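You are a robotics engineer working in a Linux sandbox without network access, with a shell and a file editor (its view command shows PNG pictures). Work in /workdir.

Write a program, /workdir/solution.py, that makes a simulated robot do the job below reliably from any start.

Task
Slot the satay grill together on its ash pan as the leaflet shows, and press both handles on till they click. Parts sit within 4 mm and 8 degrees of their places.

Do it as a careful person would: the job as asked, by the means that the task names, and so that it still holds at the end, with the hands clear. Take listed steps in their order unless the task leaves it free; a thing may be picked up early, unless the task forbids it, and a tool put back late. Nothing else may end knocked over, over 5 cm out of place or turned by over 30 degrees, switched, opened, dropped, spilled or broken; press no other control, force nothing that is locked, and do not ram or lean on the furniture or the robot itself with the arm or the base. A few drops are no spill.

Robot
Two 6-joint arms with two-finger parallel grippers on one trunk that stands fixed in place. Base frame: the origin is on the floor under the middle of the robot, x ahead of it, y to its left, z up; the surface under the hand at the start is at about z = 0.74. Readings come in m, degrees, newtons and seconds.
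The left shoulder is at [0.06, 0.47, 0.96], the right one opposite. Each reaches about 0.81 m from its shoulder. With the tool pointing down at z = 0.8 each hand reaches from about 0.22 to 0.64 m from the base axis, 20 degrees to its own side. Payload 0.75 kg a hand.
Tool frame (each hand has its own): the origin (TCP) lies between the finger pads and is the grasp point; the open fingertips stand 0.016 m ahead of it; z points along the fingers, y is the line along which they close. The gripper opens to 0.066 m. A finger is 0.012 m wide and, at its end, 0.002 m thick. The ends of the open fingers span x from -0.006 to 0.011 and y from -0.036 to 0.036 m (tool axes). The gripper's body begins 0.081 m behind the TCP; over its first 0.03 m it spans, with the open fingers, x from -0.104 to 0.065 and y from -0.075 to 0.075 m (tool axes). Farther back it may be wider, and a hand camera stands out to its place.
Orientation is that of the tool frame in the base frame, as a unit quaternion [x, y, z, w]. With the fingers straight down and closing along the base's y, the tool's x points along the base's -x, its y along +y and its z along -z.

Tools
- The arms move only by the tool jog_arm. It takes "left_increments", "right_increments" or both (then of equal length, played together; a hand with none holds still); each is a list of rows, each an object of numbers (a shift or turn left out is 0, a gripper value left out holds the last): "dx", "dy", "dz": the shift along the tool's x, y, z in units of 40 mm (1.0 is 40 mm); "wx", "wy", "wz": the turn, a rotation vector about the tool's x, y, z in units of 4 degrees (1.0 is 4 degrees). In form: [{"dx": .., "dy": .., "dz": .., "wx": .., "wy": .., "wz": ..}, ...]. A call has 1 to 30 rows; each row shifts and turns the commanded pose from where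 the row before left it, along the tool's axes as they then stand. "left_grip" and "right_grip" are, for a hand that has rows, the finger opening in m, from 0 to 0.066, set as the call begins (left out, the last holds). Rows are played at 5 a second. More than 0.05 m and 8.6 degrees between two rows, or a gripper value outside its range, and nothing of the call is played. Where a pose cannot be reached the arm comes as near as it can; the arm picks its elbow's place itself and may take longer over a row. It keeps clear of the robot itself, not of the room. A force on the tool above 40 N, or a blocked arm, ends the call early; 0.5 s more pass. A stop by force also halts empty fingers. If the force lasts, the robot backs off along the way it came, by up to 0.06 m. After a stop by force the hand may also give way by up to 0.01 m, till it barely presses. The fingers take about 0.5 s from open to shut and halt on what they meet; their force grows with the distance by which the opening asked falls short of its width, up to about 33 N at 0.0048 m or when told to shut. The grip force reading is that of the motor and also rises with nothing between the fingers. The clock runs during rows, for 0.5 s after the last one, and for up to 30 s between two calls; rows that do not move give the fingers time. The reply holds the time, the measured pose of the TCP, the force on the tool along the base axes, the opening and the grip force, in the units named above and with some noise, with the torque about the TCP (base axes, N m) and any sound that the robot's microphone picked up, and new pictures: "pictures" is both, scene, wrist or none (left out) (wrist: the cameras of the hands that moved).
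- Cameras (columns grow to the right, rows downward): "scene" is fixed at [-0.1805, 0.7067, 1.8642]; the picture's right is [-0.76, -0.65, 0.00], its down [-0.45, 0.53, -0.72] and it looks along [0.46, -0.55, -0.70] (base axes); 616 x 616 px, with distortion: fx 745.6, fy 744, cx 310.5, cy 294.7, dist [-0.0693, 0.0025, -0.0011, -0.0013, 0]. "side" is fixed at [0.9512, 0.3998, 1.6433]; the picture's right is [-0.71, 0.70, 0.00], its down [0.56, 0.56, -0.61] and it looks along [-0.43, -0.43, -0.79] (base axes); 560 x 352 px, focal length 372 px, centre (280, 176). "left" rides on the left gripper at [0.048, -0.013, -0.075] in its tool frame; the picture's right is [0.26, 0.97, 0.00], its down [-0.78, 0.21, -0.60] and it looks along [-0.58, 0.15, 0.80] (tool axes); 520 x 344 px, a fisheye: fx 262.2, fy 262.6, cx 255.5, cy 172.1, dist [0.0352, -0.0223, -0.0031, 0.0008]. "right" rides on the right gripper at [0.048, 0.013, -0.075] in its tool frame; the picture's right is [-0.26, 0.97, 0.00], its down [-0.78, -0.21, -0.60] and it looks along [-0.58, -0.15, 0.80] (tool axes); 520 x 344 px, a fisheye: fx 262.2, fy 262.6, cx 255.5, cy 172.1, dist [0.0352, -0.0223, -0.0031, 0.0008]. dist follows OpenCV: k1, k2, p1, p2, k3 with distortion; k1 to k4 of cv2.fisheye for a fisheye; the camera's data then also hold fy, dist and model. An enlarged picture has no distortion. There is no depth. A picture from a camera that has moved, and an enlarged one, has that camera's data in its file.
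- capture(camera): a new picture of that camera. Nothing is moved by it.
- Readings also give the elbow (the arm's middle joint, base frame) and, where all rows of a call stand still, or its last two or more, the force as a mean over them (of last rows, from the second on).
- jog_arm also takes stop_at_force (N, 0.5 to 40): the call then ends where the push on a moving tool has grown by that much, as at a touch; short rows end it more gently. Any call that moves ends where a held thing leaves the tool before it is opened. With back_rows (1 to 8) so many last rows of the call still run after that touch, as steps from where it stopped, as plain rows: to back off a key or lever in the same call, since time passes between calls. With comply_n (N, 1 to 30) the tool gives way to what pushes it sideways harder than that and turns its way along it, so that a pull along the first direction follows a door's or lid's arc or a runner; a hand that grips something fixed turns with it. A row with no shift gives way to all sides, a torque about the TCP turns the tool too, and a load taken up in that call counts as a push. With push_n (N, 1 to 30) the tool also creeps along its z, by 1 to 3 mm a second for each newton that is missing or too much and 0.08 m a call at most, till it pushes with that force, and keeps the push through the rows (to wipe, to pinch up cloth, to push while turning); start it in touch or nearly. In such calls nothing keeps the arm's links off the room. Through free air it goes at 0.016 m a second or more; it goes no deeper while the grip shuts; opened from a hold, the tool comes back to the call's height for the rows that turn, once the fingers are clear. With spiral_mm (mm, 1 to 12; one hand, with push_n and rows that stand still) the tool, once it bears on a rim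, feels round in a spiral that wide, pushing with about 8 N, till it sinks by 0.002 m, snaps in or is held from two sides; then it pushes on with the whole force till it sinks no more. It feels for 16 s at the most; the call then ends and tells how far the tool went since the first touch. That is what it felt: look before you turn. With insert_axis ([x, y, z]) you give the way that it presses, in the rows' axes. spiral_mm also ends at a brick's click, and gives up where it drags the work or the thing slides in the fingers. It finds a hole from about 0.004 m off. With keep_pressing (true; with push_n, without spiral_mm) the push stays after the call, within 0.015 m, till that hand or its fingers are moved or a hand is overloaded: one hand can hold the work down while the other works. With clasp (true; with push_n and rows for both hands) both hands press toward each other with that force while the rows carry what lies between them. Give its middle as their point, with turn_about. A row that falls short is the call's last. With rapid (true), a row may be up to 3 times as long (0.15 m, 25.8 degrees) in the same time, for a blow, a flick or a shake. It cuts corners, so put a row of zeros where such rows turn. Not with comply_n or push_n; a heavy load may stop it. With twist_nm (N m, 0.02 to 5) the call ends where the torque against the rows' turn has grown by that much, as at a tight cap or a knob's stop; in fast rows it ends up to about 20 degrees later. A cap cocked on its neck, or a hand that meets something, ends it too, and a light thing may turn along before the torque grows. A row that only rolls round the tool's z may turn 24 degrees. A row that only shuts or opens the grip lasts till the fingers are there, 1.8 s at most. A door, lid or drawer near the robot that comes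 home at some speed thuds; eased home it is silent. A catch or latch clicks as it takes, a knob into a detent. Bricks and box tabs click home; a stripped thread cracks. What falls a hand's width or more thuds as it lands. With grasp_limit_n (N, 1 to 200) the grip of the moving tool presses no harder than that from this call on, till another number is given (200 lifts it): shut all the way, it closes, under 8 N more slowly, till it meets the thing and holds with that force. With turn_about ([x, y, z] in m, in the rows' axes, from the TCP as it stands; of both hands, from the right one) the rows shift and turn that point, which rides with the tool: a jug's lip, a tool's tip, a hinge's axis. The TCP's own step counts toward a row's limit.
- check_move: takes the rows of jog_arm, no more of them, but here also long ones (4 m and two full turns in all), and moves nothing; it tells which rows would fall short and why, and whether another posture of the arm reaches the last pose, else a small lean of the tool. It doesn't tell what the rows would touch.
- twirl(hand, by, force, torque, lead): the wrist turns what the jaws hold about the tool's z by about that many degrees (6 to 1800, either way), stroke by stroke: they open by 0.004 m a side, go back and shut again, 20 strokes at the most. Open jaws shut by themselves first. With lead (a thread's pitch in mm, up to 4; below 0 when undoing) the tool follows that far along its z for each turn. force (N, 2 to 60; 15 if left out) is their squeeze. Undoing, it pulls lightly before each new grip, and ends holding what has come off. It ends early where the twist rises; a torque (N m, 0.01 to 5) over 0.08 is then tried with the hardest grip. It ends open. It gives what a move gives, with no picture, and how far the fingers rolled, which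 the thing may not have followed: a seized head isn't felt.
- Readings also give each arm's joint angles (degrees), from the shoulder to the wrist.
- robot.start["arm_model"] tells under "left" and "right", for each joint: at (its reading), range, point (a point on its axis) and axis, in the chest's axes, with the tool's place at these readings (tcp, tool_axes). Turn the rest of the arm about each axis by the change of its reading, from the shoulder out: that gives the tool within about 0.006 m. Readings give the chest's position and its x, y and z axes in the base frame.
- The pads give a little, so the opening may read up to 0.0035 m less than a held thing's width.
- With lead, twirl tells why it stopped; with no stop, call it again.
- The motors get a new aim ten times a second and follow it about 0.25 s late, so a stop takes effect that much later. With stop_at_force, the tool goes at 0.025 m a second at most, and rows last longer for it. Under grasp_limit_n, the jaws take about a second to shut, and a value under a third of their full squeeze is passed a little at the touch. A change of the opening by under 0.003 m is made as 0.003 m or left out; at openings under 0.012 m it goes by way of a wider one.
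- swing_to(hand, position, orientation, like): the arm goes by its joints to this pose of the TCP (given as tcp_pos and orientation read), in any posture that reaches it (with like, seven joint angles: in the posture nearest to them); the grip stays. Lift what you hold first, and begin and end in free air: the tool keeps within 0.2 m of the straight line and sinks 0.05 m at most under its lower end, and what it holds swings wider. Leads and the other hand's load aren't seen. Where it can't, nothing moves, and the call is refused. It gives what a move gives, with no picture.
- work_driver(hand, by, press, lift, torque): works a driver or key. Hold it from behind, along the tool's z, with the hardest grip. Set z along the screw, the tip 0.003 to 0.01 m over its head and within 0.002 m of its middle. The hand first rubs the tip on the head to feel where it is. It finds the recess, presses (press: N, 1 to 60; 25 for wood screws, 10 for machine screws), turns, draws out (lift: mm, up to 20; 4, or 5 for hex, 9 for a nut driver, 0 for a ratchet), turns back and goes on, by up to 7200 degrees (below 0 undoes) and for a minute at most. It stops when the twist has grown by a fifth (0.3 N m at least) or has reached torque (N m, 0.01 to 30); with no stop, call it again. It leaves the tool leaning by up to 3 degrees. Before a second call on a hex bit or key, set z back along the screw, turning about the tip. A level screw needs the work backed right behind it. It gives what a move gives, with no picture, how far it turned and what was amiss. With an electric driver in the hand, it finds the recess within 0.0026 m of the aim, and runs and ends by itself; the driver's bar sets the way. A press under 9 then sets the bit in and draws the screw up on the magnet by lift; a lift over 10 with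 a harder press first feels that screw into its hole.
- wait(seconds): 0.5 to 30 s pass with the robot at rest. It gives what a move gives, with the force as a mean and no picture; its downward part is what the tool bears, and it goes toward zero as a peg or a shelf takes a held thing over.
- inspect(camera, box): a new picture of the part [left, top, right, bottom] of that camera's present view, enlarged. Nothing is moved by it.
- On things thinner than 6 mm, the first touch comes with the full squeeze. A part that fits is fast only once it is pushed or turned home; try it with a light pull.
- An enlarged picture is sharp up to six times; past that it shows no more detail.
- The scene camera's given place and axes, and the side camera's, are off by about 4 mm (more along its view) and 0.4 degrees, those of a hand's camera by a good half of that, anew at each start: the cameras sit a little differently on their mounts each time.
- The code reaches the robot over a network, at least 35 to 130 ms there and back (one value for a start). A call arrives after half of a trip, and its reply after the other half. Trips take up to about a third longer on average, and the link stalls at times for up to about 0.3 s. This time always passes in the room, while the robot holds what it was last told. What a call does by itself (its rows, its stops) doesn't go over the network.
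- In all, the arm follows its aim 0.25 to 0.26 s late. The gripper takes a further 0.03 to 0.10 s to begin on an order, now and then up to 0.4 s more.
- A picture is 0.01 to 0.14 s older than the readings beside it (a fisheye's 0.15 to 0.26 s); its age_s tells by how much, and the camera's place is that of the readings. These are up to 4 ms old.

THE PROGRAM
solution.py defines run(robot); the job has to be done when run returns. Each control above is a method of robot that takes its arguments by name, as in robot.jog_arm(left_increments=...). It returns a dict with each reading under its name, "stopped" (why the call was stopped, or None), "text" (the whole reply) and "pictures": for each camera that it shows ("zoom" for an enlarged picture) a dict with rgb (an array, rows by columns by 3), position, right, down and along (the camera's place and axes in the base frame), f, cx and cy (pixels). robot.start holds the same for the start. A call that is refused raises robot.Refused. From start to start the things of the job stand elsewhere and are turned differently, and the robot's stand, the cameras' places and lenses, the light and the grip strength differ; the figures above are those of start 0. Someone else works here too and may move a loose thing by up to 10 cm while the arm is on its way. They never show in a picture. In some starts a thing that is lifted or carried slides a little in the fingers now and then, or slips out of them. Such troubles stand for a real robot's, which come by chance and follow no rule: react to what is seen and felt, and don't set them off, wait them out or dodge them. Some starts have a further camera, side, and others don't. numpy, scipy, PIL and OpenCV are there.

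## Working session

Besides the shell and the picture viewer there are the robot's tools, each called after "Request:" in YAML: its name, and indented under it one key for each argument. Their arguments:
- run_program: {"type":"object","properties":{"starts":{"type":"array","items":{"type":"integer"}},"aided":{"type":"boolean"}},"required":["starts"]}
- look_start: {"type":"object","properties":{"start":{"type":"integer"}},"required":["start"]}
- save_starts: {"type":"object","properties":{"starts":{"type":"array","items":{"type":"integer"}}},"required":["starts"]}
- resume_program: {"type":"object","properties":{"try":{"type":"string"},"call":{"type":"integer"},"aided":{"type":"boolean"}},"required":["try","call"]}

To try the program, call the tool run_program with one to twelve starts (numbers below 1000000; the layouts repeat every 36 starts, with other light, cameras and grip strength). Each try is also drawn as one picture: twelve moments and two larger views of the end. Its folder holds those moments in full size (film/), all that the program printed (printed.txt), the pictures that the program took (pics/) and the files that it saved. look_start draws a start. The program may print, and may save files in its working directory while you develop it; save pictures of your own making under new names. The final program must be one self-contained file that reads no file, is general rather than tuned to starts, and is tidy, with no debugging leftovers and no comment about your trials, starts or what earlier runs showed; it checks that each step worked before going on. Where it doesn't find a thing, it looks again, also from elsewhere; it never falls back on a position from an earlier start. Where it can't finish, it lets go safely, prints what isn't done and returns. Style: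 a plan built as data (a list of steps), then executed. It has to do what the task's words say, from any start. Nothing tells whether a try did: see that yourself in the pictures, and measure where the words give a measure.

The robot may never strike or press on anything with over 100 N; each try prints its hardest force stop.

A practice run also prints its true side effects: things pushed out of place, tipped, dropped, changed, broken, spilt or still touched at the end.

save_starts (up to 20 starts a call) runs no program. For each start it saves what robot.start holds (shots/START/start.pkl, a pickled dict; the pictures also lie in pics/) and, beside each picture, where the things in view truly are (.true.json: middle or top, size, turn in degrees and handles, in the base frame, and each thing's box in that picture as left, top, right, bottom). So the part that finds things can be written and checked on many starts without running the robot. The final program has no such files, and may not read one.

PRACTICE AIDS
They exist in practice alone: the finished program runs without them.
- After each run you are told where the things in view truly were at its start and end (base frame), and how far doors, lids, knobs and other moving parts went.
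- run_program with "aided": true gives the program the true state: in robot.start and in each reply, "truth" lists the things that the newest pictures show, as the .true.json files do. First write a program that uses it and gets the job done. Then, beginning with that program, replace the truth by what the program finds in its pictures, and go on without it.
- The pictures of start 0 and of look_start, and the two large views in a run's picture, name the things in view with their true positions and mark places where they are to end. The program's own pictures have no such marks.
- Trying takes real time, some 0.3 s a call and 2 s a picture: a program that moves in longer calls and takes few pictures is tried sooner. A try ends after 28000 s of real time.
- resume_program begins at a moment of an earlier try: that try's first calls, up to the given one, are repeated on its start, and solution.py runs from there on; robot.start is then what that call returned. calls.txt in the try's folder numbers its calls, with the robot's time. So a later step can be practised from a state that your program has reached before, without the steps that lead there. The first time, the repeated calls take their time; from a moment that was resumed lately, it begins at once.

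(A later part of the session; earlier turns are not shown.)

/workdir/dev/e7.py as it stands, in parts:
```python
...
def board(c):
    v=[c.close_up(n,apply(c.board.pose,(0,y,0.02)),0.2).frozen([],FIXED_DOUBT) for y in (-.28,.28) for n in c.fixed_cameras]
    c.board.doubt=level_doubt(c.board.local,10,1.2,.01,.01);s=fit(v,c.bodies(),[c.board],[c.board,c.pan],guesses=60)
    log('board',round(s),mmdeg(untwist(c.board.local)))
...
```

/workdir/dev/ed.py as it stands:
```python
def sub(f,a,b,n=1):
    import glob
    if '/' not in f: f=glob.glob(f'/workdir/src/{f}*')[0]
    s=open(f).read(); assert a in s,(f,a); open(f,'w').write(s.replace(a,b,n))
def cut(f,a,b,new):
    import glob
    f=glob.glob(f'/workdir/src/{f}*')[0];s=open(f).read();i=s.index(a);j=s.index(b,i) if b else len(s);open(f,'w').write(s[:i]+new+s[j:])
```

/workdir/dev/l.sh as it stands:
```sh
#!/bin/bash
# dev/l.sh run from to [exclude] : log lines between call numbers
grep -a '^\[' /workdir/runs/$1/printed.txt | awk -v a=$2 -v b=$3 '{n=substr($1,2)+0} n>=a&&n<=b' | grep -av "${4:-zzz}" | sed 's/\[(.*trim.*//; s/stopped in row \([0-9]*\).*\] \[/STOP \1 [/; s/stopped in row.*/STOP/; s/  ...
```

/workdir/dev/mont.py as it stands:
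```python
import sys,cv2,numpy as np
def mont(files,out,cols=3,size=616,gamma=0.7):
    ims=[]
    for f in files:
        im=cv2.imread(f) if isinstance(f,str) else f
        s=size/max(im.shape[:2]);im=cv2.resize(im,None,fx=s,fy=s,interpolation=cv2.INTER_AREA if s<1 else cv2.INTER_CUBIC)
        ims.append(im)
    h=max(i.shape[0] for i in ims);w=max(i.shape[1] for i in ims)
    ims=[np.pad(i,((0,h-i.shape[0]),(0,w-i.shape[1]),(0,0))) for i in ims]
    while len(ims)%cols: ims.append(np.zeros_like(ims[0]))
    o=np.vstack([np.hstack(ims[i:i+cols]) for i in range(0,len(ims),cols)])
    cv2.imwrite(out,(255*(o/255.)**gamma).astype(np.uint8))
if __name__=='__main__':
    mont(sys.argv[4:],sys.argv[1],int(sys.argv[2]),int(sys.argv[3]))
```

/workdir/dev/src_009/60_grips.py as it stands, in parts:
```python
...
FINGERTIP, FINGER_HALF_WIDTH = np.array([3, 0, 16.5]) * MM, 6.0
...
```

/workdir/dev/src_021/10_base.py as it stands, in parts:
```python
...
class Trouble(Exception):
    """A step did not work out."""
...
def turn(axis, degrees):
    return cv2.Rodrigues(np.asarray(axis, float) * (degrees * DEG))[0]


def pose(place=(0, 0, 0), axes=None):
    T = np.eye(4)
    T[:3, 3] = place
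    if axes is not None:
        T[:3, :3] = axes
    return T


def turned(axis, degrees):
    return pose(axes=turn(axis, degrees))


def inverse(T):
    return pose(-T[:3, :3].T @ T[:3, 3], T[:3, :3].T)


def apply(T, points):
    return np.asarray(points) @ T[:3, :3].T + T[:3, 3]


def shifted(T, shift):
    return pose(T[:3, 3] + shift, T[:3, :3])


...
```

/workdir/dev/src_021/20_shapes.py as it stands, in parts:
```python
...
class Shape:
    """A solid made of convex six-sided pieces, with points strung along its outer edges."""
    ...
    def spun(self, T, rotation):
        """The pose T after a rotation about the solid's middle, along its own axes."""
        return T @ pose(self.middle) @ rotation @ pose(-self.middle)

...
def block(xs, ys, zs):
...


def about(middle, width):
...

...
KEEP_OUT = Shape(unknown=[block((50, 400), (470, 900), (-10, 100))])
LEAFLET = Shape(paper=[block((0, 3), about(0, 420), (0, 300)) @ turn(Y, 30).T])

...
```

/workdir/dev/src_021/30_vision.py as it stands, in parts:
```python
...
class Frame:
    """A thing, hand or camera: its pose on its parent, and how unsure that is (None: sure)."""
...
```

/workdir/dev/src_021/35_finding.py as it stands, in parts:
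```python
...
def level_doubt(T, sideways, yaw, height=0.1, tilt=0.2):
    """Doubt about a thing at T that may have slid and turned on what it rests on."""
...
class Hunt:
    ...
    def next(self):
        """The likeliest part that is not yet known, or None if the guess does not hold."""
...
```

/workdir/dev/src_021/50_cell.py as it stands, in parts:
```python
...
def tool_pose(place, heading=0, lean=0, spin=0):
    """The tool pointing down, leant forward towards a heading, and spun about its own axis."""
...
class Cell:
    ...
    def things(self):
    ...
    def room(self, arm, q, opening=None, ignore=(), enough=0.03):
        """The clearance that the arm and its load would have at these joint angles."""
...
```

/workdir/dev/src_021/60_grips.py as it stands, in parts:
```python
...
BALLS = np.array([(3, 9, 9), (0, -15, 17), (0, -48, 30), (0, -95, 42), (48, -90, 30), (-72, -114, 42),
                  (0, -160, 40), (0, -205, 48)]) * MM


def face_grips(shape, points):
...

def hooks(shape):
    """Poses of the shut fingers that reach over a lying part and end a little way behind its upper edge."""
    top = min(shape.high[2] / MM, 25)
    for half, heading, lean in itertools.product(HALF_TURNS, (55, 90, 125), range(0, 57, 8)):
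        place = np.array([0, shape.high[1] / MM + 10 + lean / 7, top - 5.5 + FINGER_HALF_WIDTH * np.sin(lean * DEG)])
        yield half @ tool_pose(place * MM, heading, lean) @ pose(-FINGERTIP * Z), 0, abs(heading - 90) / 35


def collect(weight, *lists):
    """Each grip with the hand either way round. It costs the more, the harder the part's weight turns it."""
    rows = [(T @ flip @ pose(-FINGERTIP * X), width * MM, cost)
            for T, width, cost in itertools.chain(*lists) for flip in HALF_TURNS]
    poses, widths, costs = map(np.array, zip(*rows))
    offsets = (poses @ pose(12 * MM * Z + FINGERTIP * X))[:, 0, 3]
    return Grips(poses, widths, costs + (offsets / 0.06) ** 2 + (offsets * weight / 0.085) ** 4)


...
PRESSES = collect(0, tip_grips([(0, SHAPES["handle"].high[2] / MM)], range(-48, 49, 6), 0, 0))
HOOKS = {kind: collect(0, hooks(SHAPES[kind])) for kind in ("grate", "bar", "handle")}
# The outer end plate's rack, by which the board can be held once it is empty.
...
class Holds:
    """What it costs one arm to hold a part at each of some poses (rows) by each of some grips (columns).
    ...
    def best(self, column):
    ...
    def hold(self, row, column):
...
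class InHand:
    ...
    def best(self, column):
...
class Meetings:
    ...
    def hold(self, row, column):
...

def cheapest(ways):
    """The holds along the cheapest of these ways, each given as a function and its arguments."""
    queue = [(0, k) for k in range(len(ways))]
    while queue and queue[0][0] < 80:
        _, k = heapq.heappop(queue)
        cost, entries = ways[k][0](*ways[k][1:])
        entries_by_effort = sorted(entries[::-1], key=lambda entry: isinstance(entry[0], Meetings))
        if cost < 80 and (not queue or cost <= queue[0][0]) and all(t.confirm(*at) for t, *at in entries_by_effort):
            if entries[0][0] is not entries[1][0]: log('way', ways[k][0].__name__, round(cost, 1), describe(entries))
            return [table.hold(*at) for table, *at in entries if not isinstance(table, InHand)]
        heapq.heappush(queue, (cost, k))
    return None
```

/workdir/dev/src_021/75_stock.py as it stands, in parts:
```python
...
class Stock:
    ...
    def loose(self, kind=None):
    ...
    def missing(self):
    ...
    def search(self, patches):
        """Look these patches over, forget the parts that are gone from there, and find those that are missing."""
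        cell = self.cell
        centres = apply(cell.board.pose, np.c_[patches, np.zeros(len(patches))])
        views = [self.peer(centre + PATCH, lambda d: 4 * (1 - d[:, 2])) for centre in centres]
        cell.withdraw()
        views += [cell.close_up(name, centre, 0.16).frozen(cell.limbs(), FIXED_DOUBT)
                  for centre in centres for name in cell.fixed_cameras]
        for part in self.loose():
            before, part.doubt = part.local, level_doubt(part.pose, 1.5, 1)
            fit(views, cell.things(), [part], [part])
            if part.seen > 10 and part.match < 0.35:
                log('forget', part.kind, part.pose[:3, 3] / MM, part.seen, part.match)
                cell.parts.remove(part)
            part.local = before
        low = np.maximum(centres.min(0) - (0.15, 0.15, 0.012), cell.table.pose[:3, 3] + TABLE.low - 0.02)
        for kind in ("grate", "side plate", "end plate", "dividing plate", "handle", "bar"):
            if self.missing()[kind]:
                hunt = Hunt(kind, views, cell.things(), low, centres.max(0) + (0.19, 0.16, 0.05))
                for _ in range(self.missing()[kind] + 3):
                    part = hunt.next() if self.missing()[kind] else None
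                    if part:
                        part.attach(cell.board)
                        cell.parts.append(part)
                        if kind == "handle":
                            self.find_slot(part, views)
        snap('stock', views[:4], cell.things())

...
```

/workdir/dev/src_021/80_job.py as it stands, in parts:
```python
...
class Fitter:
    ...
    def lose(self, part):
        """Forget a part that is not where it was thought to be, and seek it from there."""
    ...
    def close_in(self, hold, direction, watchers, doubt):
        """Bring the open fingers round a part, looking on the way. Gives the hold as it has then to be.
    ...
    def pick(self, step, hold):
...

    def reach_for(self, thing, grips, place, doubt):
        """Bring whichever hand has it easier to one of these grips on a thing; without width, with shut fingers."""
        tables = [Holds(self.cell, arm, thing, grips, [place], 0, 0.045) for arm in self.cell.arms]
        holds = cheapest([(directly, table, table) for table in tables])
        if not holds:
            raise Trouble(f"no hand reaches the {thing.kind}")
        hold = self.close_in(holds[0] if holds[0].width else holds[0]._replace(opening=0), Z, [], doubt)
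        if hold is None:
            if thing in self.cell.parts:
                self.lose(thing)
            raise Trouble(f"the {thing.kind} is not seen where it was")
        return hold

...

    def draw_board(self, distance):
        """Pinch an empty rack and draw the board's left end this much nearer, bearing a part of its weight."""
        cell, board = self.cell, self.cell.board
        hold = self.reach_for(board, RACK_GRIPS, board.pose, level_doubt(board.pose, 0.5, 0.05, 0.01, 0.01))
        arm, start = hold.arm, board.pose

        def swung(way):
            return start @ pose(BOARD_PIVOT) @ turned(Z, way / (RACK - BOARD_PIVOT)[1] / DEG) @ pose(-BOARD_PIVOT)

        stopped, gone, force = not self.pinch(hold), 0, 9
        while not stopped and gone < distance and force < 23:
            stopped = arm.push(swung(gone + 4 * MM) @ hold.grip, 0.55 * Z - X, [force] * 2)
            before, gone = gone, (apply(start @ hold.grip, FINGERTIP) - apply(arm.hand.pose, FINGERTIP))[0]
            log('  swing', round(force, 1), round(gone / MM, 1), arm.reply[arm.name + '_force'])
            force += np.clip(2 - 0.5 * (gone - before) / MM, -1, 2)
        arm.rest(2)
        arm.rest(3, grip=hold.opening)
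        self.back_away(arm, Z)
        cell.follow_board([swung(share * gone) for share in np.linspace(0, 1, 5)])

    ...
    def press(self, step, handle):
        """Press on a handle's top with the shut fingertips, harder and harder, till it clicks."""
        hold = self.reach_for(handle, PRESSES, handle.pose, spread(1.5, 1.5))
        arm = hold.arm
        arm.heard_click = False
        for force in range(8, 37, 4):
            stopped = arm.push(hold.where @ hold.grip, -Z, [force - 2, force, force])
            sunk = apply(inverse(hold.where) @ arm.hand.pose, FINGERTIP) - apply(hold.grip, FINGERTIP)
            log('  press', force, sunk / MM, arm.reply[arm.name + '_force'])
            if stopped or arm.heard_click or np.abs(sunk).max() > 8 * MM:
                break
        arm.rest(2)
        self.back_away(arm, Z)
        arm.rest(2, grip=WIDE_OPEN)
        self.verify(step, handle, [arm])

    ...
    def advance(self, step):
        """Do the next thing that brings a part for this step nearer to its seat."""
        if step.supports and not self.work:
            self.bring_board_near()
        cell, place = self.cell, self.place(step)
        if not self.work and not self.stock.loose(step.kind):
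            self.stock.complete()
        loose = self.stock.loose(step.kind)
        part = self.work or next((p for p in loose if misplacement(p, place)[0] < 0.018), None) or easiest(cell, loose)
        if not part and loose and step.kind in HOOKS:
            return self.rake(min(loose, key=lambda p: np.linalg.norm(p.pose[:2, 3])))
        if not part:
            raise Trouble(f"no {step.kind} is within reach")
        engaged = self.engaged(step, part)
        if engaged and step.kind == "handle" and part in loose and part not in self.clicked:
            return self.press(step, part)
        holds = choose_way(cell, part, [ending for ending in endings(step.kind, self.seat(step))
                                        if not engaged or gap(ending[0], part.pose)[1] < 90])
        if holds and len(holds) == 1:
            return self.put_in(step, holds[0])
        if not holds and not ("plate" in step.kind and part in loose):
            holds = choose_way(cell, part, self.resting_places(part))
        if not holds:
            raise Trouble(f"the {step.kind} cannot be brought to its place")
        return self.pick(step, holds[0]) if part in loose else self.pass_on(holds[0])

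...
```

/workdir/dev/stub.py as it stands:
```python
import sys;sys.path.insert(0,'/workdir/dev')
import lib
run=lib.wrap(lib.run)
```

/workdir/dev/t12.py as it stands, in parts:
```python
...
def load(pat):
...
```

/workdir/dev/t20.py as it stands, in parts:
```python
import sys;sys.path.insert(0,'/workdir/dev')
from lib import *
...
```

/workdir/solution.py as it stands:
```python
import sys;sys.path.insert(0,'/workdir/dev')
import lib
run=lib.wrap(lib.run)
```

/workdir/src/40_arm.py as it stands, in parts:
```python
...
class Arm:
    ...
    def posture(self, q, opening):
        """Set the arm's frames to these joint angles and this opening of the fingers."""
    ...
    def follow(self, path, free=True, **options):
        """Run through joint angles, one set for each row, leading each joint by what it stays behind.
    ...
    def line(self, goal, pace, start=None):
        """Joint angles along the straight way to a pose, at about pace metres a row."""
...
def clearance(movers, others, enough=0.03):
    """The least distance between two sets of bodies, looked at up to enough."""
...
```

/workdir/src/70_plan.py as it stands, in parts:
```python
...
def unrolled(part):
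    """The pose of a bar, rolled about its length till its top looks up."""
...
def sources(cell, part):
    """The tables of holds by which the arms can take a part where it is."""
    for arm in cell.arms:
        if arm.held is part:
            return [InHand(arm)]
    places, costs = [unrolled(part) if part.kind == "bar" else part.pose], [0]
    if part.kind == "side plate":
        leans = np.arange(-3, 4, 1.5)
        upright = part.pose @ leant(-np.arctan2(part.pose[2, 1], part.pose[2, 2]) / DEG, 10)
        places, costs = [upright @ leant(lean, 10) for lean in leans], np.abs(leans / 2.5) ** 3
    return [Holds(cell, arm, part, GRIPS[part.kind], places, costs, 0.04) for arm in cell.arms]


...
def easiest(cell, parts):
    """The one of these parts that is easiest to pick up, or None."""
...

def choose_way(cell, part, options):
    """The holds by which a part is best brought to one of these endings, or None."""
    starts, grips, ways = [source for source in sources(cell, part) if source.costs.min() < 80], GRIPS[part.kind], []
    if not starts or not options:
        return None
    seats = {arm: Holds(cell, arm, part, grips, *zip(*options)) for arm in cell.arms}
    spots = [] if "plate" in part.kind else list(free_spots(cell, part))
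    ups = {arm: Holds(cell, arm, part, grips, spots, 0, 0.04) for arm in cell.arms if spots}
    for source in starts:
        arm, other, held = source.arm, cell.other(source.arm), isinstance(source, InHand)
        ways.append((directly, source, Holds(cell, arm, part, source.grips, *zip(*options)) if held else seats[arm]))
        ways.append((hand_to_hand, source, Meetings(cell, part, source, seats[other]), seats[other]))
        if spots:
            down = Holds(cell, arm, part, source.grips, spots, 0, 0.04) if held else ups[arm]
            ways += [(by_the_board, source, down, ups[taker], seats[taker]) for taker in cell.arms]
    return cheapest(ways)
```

```bash
cd /workdir && dev/l.sh 021_start10 450 594 'aim\|travel\|glide\|down\|line' 150 | head -40; ls runs/021_start10/*.png runs/021_start10/film | head -20; cat src/35_finding.py
```

```text
[455] see bar 44 0.72 [ 0.54 0.85 -0.17 -1.12 0.29 -0.58] 
[455] PLACED outer left bar 1.1 mm 1.3 deg [ 0.46 72.9 84.82]
[455] STEP inner right bar t 642.4
[455] way directly 3.6 r#0 c3.3 lean8 at(16,19) w8/17 s578 n19 | r#1 c0.3 lean8 at(16,19) w8/36 s566 n28
[460] see bar 36 0.14 [-0.07 -1.61 -0.2 -0.07 -0.28 -2.33] 
[460] LOST bar
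[478] hunt bar 0.76 [4] 28 0.18 [ 780.99 -254.69 774.93]
[478] hunt bar 0.75 [0] 25 0.18 [ 772.57 -249.73 758.64]
[478] hunt bar 0.75 [6] 22 0.16 [ 764.02 -241.48 744. ]
[478] hunt bar 0.72 [0] 45 0.23 [ 777.71 -249.61 783.45]
[541] hunt bar 0.46 [6] 11 0.38 [ 752.09 -211.6 744. ]
[541] hunt bar 0.4 [2] 16 0.19 [ 756.67 -218.49 764.75]
[541] hunt bar 0.34 [3] 22 0.21 [ 752.42 -222.6 754.56]
[541] hunt bar 0.33 [1] 17 0.12 [ 767.23 -215.28 781.27]
[541] way directly 5.3 r#0 c4.9 lean8 at(-30,19) w8/13 s259 n141 | r#0 c0.4 lean8 at(-30,19) w8/36 s556 n149
[546] see bar 38 0.69 [-0.28 0.05 -0.33 -0.47 -0.11 -0.1 ] 
[551] grasp right bar 7.0 [-1.83 -1.35 0.46 0.46 -0.44 -0.2 ]
[552] way directly 0.3 r#0 c0.3 lean8 at(-32,19) w8/36 s556 n1
[560] see bar 45 0.79 [-1.43 -0.09 1.29 -0.33 0.33 -0.25] 
[570] see bar 48 0.76 [-0.49 0.75 -0.15 -0.15 0.13 -0.48] 
[570] PLACED inner right bar 0.9 mm 0.5 deg [ -0.44 -35.25 84.85]
[570] STEP outer right bar t 798.3
[593] hunt bar 0.58 [78] 50 0.77 [ 702.79 -328.4 743.99]
runs/021_start10/film.png

runs/021_start10/film:
00_0s.png
01_84s.png
02_150s.png
03_303s.png
04_596s.png
05_819s.png
06_1117s.png
07_1389s.png
08_1909s.png
09_2616s.png
10_2907s.png
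11_3366s.png
# ---------------------------------------------------------------------------- finding

def likeness(tints, material):
    """Log likelihood that these colours, taken beside the board's, are those of a material."""
    stray = STRAYS[material]
    span, miss = (LEVEL - UPRIGHT)[material] / stray, (tints - UPRIGHT[material]) / stray
    share = np.clip((miss * span).sum(-1) / np.maximum((span * span).sum(-1), 1e-6), 0, 1)
    return -3.5 * np.log1p(((miss - share[..., None] * span) ** 2).sum(-1) / 4) - np.log(stray).sum(-1)


class Stains:
    """For each cell of a view, how much more it looks like a material than like what should be there."""

    CELL = 3

    def __init__(self, view, things, material, points):
        self.eye, self.grid = view.frame.pose[:3, 3], view.size // self.CELL
        columns, rows = self.grid * self.CELL
        tints = tint(cv2.resize(view.rgb[:rows, :columns], tuple(self.grid), interpolation=cv2.INTER_AREA)).reshape(-1, 3)
        self.rays = view.rays((np.indices(self.grid).T.reshape(-1, 2) + 0.5) * self.CELL - 0.5)
        hits = cast(things + view.blinds, self.eye, self.rays)
        names = np.array(list(MATERIALS))[hits.material]
        ground = np.isin(names, ("board", "table")) & (hits.normal[:, 2] > 0.9)
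        if ground.any():
            casts = tints[ground] - LEVEL[hits.material[ground]]
            tints -= np.median(casts[casts[:, 0] >= np.quantile(casts[:, 0], 0.3)], axis=0)
        self.stain = (np.clip(likeness(tints, material) - likeness(tints, hits.material), -2, 2) / 2).astype("f")
        depth = np.where(self.grown(np.isin(names, ("robot", "paper", "unknown")), 5), 0, hits.distance)
        pixels = view.project(points)
        self.shown = view.shows(pixels, self.CELL) & (ground.sum() > 500)
        self.cells = np.where(self.shown, ((pixels + 0.5) // self.CELL) @ (1, self.grid[0]), 0).astype("i")
        self.shown &= np.linalg.norm(points - self.eye, axis=1) < depth[self.cells] + MM

    def grown(self, mask, cells):
        return cv2.dilate(mask.astype("B").reshape(self.grid[::-1]), np.ones((cells, cells))).ravel() > 0

    def explain(self, part):
        """Wipe out the stain that a part accounts for."""
        self.stain[self.grown(cast([part], self.eye, self.rays).body == 0, 3)] = -0.2

    def before_points(self):
        return self.stain[self.cells] * self.shown


def level_doubt(T, sideways, yaw, height=0.1, tilt=0.2):
    """Doubt about a thing at T that may have slid and turned on what it rests on."""
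    return carried(spread((sideways, sideways, height), (tilt, tilt, yaw)), pose(axes=T[:3, :3]))


def settle(part, things):
    """Let a part come to rest on the things under it, if that moves it only a little. Tells whether so."""
    shape, T = part.shape, part.pose
    for _ in range(3):
        points, middle = apply(T, shape.point[::2]), apply(T, shape.middle)
        floor = np.full(len(points), BOARD_TOP + TABLE.high[2])
        for thing in things:
            if thing is not part and thing.traced:
                heights = np.arange(-12, 9)[:, None] * MM + np.round(points[:, 2], 3)
                probes = apply(inverse(thing.pose), points * (1, 1, 0) + (heights - 0.5 * MM)[..., None] * Z)
                inside = thing.shape.outside_box(probes) < 0
                inside[inside] = thing.shape.outside(probes[inside]).min(1, initial=1) < 0
                floor = np.maximum(floor, (heights * inside).max(0))
        lifts = np.c_[np.ones(len(points)), np.cross(points - middle, Z)[:, :2]]
        rise, *tip = linprog([1, 0, 0], -lifts, points[:, 2] - floor, bounds=[(-1, 1)] + [(-0.3, 0.3)] * 2).x
        T = pose(middle) @ twist([0, 0, rise, *tip, 0]) @ pose(-middle) @ T
    near = np.linalg.norm(apply(T, shape.box) - apply(part.pose, shape.box), axis=1).mean() < 5.5 * MM
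    if near:
        part.local = part.local @ inverse(part.pose) @ T
    return near


class Hunt:
    """A search for parts of one kind in a box: first by their colour in all views, then by their edges."""

    VOXEL = 3 * MM

    def __init__(self, kind, views, things, low, high):
        self.kind, self.shape, self.views, self.things, self.low = kind, SHAPES[kind], views, list(things), low
        self.size = np.ceil((high - low) / self.VOXEL).astype(int)
        self.points = low + np.indices(self.size).reshape(3, -1).T * self.VOXEL
        self.random, self.filling = np.random.default_rng(0), self.shape.filling(60) - self.shape.middle
        self.stains = [Stains(view, things, self.shape.material[0], self.points) for view in views]
        self.penalty = np.zeros(len(self.points))
        for thing in things:
            if thing.shape in (BOARD, TABLE):
                corners = apply(thing.pose, thing.shape.corners[0])
                self.penalty[((self.points > corners.min(0) - Z) & (self.points < corners.max(0) - MM)).all(1)] = 1

    def merits(self, clue, places, turns):
        cells = np.rint((self.filling @ turns.as_matrix().swapaxes(1, 2) + (places - self.low)[:, None]) / self.VOXEL)
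        inside = ((cells >= 0) & (cells < self.size)).all(-1)
        clues = clue[np.ravel_multi_index(cells.astype(int).T, self.size, mode="clip").T]
        return np.where(inside, clues, -0.5).mean(1)

    def guess(self):
        """The best pose by colour that a round of random trials comes to, and its merit."""
        clue = (sum(s.before_points() for s in self.stains) - 0.2) / (sum(s.shown for s in self.stains) + 0.5) - self.penalty
        random, odds = self.random, np.maximum(clue, 0) ** 3 + 1e-9
        faces = Rotation.from_euler("x", 90 * random.choice(4, (6000, 1), p=(0.4, 0.25, 0.1, 0.25)), degrees=True)
        turns = Rotation.from_euler("z", random.uniform(0, 2 * np.pi, (6000, 1))) * faces
        turns = Rotation.from_rotvec(random.normal(0, 0.5, (6000, 3)) * (random.random((6000, 1)) < 0.3)) * turns
        places = random.choice(self.points, 6000, p=odds / odds.sum()) - turns.apply(random.choice(self.filling, 6000))
        for scale, keep in zip(np.geomspace(1, 0.08, 14), np.geomspace(150, 1, 14).round().astype(int)):
            merits = self.merits(clue, places, turns) - 0.15 * np.arccos(np.abs(turns.as_matrix()[:, 2]).max(1).clip(0, 1))
            broods = merits.reshape(-1, 25)
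            best = (broods.argmax(1) + 25 * np.arange(len(broods)))[np.argsort(-broods.max(1))[:keep]].repeat(25)
            shake = random.normal(0, scale, (len(best), 6)) * (np.arange(len(best)) % 25 > 0)[:, None]
            places = places[best] + shake[:, :3] * (8 * MM, 8 * MM, 4 * MM)
            turns = Rotation.from_rotvec(shake[:, 3:] * (0.1, 0.1, 0.25)) * turns[best]
        return pose(places[0], turns[0].as_matrix()) @ pose(-self.shape.middle), merits.max()

    def match(self, part):
        """Fit a part to the views; these may give a little."""
        views = [view.frozen(view.blinds, view.frame.doubt) for view in self.views
                 if view.shows(view.project(part.pose[:3, 3]), -40)]
        return fit(views, self.things + [part], [part] + [view.frame for view in views], [part], guesses=20, rounds=4)

    def trial(self, T):
        """Fit a part from this pose. It scores the less, the less it could lie like that."""
        part = Frame(T, shape=self.shape, doubt=spread(3, 4), kind=self.kind)
        score = 0.6 * self.match(part)
        if settle(part, self.things):
            part.doubt = level_doubt(part.pose, 2, 2)
            score = self.match(part)
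        body = apply(part.pose, self.filling + self.shape.middle)
        buried = max(np.mean(t.shape.outside(apply(inverse(t.pose), body)).min(1) < -MM) for t in self.things)
        return score * (buried < 0.15 and clearance([part], self.things) < 4 * MM), part

    def next(self):
        """The likeliest part that is not yet known, or None if the guess does not hold."""
        T, merit = self.guess()
        self.penalty[self.shape.outside_box(apply(inverse(T), self.points)) < 4 * MM] += 0.3
        if merit < 0.15:
            return None
        if self.kind in ("bar", "handle"):
            T = self.shape.spun(T, turned(X, -np.arctan2(T[2, 1], T[2, 2]) / DEG))
        trials = [self.trial(self.shape.spun(T, rotation)) for rotation in ALIKE[self.kind]]
        score, part = max(trials, key=lambda trial: trial[0])
        log('  hunt', self.kind, round(merit, 2), [round(t[0]) for t in trials], round(part.seen), round(part.match, 2), apply(part.pose, self.shape.middle) / MM)
        if score < 10 or part.match < 0.5:
            return None
        for stains in self.stains:
            stains.explain(part)
        self.things.append(part)
        return part


def slot_shade(view, bodies, T):
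    """How much darker a handle's underside is along its middle, were the handle at T; nan if it doesn't show."""
    eye = view.frame.pose[:3, 3]
    points = apply(T, np.stack(np.meshgrid(np.arange(-15, 16, 5), np.arange(-8, 9), 0), -1)[:, :, 0] * MM)
    if unit(eye - T[:3, 3]) @ T[:3, 2] > -0.35 or visible(view, bodies, points[4:-4].reshape(-1, 3)).mean() < 0.8:
        return np.nan
    profile = np.convolve(np.median(tint(view.colours(view.project(points)))[..., 0], axis=1), np.ones(2) / 2, "valid")
    return max(min(profile[:k].max(), profile[k:].max()) - profile[k] for k in range(4, len(profile) - 4))
```

View /workdir/runs/021_start10/o0689_bar.jpg

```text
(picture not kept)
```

```bash
cd /workdir
python3 - <<'E'
import glob,cv2,numpy as np
fs=[sorted(glob.glob(f'/workdir/runs/021_start{s}/pics/*_{c}.png'))[0] for s,c in((10,'side'),(10,'scene'))]+sorted(glob.glob('/workdir/shots/*/pics/*side.png'))[:2]
ims=[cv2.imread(f) for f in fs];ims=[cv2.resize(i,(int(i.shape[1]*352/i.shape[0]),352)) for i in ims]
cv2.imwrite('/workdir/v/leafside.png',np.hstack(ims))
E
```

```text
(no output)
```

View /workdir/v/leafside.png

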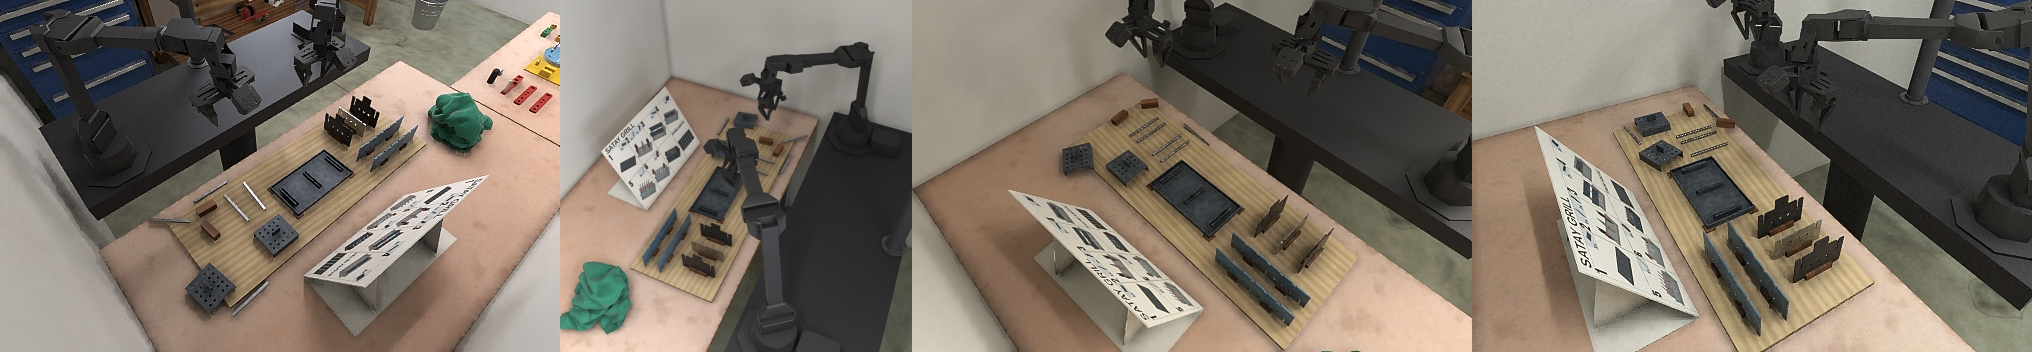

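```bash
cd /workdir && python3 - <<'E'
import pickle,numpy as np
p=pickle.load(open('runs/021_start10/log.pkl','rb'))[0][2]['pictures']['side']
for u,v in((303,276),(355,336),(456,239)):
    d=np.array(p['along'])+np.array(p['right'])*(u-p['cx'])/p['f']+np.array(p['down'])*(v-p['cy'])/p['f'];o=np.array(p['position']);print((o+d*(.742-o[2])/d[2]).round(3))
E
cat > /tmp/p2.py <<'E'
import sys;sys.path.insert(0,'/workdir/dev')
from ed import *
sub('20','''LEAFLET = Shape(paper=[block((0, 3), about(0, 420), (0, 300)) @ turn(Y, 30).T])''','''LEAFLET = Shape(paper=[block((0, 3), about(0, 420), (0, 300)) @ turn(Y, 30).T, block((3, 180), about(0, 420), (0, 3))])''')
sub('75','range(self.missing()[kind] + 3)','range(self.missing()[kind] + 6)')
cut('60','def hooks(shape):','def collect','''def hooks(shape, along):
    """Poses of the shut fingers that end a little way off the side of a lying part, this far along it."""
    top = min(shape.high[2] / MM, 25)
    for heading, lean in itertools.product((55, 90, 125), range(-40, 57, 8)):
        place = np.array([along, shape.high[1] / MM + HOOK_PLAY + max(lean, 0) / 7, top - 5.5 + FINGER_HALF_WIDTH * abs(np.sin(lean * DEG))])
        yield tool_pose(place * MM, heading, lean) @ pose(-FINGERTIP * Z), 0, abs(heading - 90) / 35


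''')
sub('60','''HOOKS = {kind: collect(0, hooks(SHAPES[kind])) for kind in ("grate", "bar", "handle")}''','''HOOKS = {kind: {along: collect(0, hooks(SHAPES[kind], along)) for along in places}
         for kind, places in (("grate", [0]), ("bar", [0, -42, 42]), ("handle", [0, -18, 18]))}''')
sub('60','''(0, -160, 40), (0, -205, 48)]) * MM
''','''(0, -160, 40), (0, -205, 48)]) * MM
HOOK_PLAY = 10
''')
E
python3 /tmp/p2.py; sed -n '/^def hooks/,/^def collect/p' src/60_grips.py
```

```text
[ 0.681 -0.262  0.742]
[ 0.872 -0.269  0.742]
[0.892 0.147 0.742]
def hooks(shape, along):
    """Poses of the shut fingers that end a little way off the side of a lying part, this far along it."""
    top = min(shape.high[2] / MM, 25)
    for heading, lean in itertools.product((55, 90, 125), range(-40, 57, 8)):
        place = np.array([along, shape.high[1] / MM + HOOK_PLAY + max(lean, 0) / 7, top - 5.5 + FINGER_HALF_WIDTH * abs(np.sin(lean * DEG))])
        yield tool_pose(place * MM, heading, lean) @ pose(-FINGERTIP * Z), 0, abs(heading - 90) / 35


def collect(weight, *lists):
```

```bash
cd /workdir && cat > /tmp/p3.py <<'E'
import sys;sys.path.insert(0,'/workdir/dev')
from ed import *
sub('20','block((3, 180), about','block((3, 190), about')
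sub('60','''def cheapest(ways):''','''def by_raking(hook, pick):
    return hook.costs.min() + pick.costs.min(), [table.best(table.costs.min(0).argmin()) for table in (hook, pick)]


def cheapest(ways):''')
sub('70','''    places, costs = [unrolled(part) if part.kind == "bar" else part.pose], [0]
''','''    places, costs = [part.pose], [0]
    if part.kind == "bar":
        rolls = np.arange(-14, 15, 7)
        places = [shifted(part.shape.spun(unrolled(part), turned(X, roll)), 0.16 * abs(roll) * MM * Z) for roll in rolls]
        costs = (rolls / 4) ** 2
''')
sub('70','''def choose_way(''','''def shoves(shape, along):
    """How a lying part moves as a fingertip pushes on its side, this far from its middle, farther and farther."""
    if not along:
        return [pose(-way * MM * Y) for way in range(15, 76, 10)]
    pivot = (along * MM - np.copysign(np.hypot(along * MM, shape.high[0]), along)) * X
    return [pose(pivot) @ turned(Z, -np.copysign(angle, along)) @ pose(-pivot) for angle in range(12, 37, 6)]


def rakings(cell, part):
    """Ways to move a lying part with the shut fingertips to where it can be picked up."""
    others = [thing for thing in cell.things() if thing is not part]

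    def free(T):
        return clearance([Frame(shifted(T, 5 * MM * Z), shape=part.shape)], others) > MM

    for yaw, (along, grips) in itertools.product(range(0, 360, 90 if part.kind == "grate" else 180), HOOKS[part.kind].items()):
        place = unrolled(part) @ turned(Z, yaw)
        ends = list(itertools.takewhile(free, (place @ T @ inverse(place) @ part.pose for T in shoves(part.shape, along))))
        for arm in cell.arms if ends else ():
            yield by_raking, Holds(cell, arm, part, grips, [place], 0, 0.045), Holds(cell, arm, part, GRIPS[part.kind], ends, 0, 0.04)


def choose_way(''')
cut('80','    def reach_for(','    def draw_board','''    def approach(self, hold, doubt):
        """Close in on a thing from above; for a hold without width, with shut fingers."""
        final = self.close_in(hold if hold.width else hold._replace(opening=0), Z, [], doubt)
        if final is None:
            if hold.part in self.cell.parts:
                self.lose(hold.part)
            raise Trouble(f"the {hold.part.kind} is not seen where it was")
        return final

    def reach_for(self, thing, grips, doubt):
        """Bring whichever hand has it easier to one of these grips on a thing."""
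        tables = [Holds(self.cell, arm, thing, grips, [thing.pose], 0, 0.045) for arm in self.cell.arms]
        holds = cheapest([(directly, table, table) for table in tables])
        if not holds:
            raise Trouble(f"no hand reaches the {thing.kind}")
        return self.approach(holds[0], doubt)

    def rake(self, parts):
        """Move one of these parts, which no grip reaches, with the shut fingertips hooked on its side."""
        holds = cheapest([way for part in parts for way in rakings(self.cell, part)])
        if not holds:
            raise Trouble(f"no {parts[0].kind} can be brought within reach")
        hook, end = holds
        arm, part, tip = hook.arm, hook.part, apply(hook.grip, FINGERTIP)
        moved = apply(inverse(hook.where) @ end.where @ inverse(part.pose) @ hook.where, (tip[0], part.shape.high[1] + 2 * MM, 0))
        hook = self.approach(hook, level_doubt(part.pose, 2, 2, 0.4, 0.6))
        start, direction = hook.where @ hook.grip, -hook.where[:3, 1]
        path = arm.line(shifted(start, (tip - moved)[1] * direction), 0.005, start)
        arm.follow([path[0], *itertools.takewhile(lambda q: self.cell.room(arm, q, ignore=[part]) > 0, path)], free=False)
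        arm.follow(arm.line(shifted(arm.hand.pose, 0.04 * Z - 0.008 * direction), 0.01), free=False)
        part.pose = end.where
        self.lose(part)

''')
sub('80','self.reach_for(board, RACK_GRIPS, board.pose, level','self.reach_for(board, RACK_GRIPS, level')
sub('80','self.reach_for(handle, PRESSES, handle.pose, spread','self.reach_for(handle, PRESSES, spread')
sub('80','self.rake(min(loose, key=lambda p: np.linalg.norm(p.pose[:2, 3])))','self.rake(loose)')
E
python3 /tmp/p3.py
cat > dev/t21.py <<'E'
import sys;sys.path.insert(0,'/workdir/dev')
import lib
from lib import *
from multiprocessing import Pool
lib.log=lambda *a:None
run_,kind=sys.argv[1],sys.argv[2]
S=sorted(glob.glob(f'/workdir/runs/{run_}/state_*.pkl'),key=lambda s:int(re.findall(r'(\d+)\.pkl',s)[0]))
f=next(F for F in map(undump,S) if len(F.fitted)>=5);c=f.cell
for a in c.arms: a.trim=None;a.joints=RESTING.copy();a.posture(a.joints,.066)
p=f.stock.loose(kind)[0];c.parts[:]=[*f.fitted.values(),p]
def one(k):
    g=np.random.default_rng(k)
    while 1:
        x,y,yaw=g.uniform(.05,.26),g.uniform(-.52,-.17),g.uniform(0,180)
        T=c.board.pose@pose((x,y,0 if x<.15 and y>-.42 else -.01),turn(Z,yaw))
        if clearance([Frame(shifted(T,3*MM*Z),shape=p.shape)],[t for t in c.things() if t is not p])>MM: break
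    p.pose=T;t=time.time()
    if easiest(c,[p]): return 'pick',
    h=cheapest(list(rakings(c,p)))
    return ('rake' if h else 'none'),round(x,3),round(y,3),round(yaw),round(time.time()-t,1),h and apply(h[0].grip,FINGERTIP).round(3)[0],h and (h[0].where[0,1]).round(1)
R=Pool(os.cpu_count()).map(one,range(int(sys.argv[3])))
print(Counter(r[0] for r in R))
for r in sorted(r for r in R if r[0]!='pick')[:int(sys.argv[4])]: print(*r)
E
nproc; time python3 dev/t21.py 021_start9 bar 60 30
```

```text
2
Counter({'pick': 51, 'rake': 9})
rake 0.206 -0.256 84 0.1 0.042 -1.0
rake 0.225 -0.346 79 0.1 0.042 1.0
rake 0.227 -0.464 100 0.1 -0.042 1.0
rake 0.229 -0.21 138 0.0 -0.042 0.7
rake 0.232 -0.221 146 0.0 -0.042 0.6
rake 0.233 -0.42 109 0.1 -0.042 0.9
rake 0.24 -0.493 49 0.1 0.042 0.8
rake 0.249 -0.411 76 0.1 0.042 1.0
rake 0.254 -0.437 116 0.1 -0.042 0.9
real	0m2.487s
user	0m3.359s
sys	0m0.113s
```

```bash
cd /workdir && for a in "021_start9 bar" "021_start4 bar" "021_start4 grate" "021_start4 handle" "021_start9 grate" "021_start9 handle"; do echo "== $a"; python3 dev/t21.py $a 150 9 | grep -v '^rake'; done
```

```text
== 021_start9 bar
Counter({'pick': 117, 'rake': 29, 'none': 4})
none 0.203 -0.263 99 0.0 None None
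none 0.253 -0.344 98 0.0 None None
none 0.254 -0.305 102 0.0 None None
none 0.258 -0.246 114 0.0 None None
== 021_start4 bar
Counter({'pick': 95, 'none': 47, 'rake': 8})
none 0.178 -0.364 91 0.0 None None
none 0.179 -0.319 94 0.0 None None
none 0.186 -0.353 90 0.0 None None
none 0.186 -0.31 96 0.0 None None
none 0.188 -0.355 78 0.0 None None
none 0.192 -0.369 94 0.0 None None
none 0.197 -0.309 98 0.0 None None
none 0.198 -0.408 81 0.0 None None
none 0.203 -0.47 78 0.0 None None
== 021_start4 grate
Counter({'pick': 105, 'none': 43, 'rake': 2})
none 0.222 -0.52 21 0.0 None None
none 0.225 -0.394 126 0.0 None None
none 0.225 -0.311 52 0.0 None None
none 0.226 -0.518 42 0.0 None None
none 0.226 -0.278 39 0.0 None None
none 0.229 -0.5 45 0.0 None None
none 0.229 -0.347 70 0.0 None None
none 0.229 -0.21 138 0.0 None None
none 0.231 -0.22 19 0.0 None None
== 021_start4 handle
Counter({'pick': 65, 'none': 59, 'rake': 26})
none 0.178 -0.364 91 0.0 None None
none 0.179 -0.319 94 0.0 None None
none 0.186 -0.353 90 0.0 None None
none 0.186 -0.31 96 0.0 None None
none 0.192 -0.369 94 0.0 None None
none 0.197 -0.309 98 0.0 None None
none 0.2 -0.235 99 0.0 None None
none 0.203 -0.47 78 0.0 None None
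none 0.203 -0.263 99 0.0 None None
== 021_start9 grate
Counter({'pick': 138, 'none': 11, 'rake': 1})
none 0.222 -0.52 21 0.2 None None
none 0.237 -0.248 143 0.0 None None
none 0.24 -0.496 121 0.1 None None
none 0.248 -0.413 46 0.0 None None
none 0.248 -0.394 141 0.0 None None
none 0.251 -0.264 147 0.0 None None
none 0.252 -0.25 163 0.0 None None
none 0.255 -0.457 134 0.0 None None
none 0.255 -0.341 65 0.0 None None
== 021_start9 handle
Counter({'pick': 89, 'rake': 53, 'none': 8})
none 0.215 -0.228 99 0.0 None None
none 0.226 -0.518 42 0.1 None None
none 0.247 -0.218 107 0.0 None None
none 0.253 -0.344 98 0.0 None None
none 0.254 -0.305 102 0.0 None None
none 0.257 -0.33 83 0.0 None None
none 0.258 -0.246 114 0.0 None None
none 0.26 -0.221 39 0.0 None None
```

```bash
cd /workdir && cp dev/stub.py solution.py && python3 dev/t9.py 2>&1 | tail -2; df -h /workdir | tail -1
```

```text
/dev/vda        252G  6.0G   76G   8% /
```

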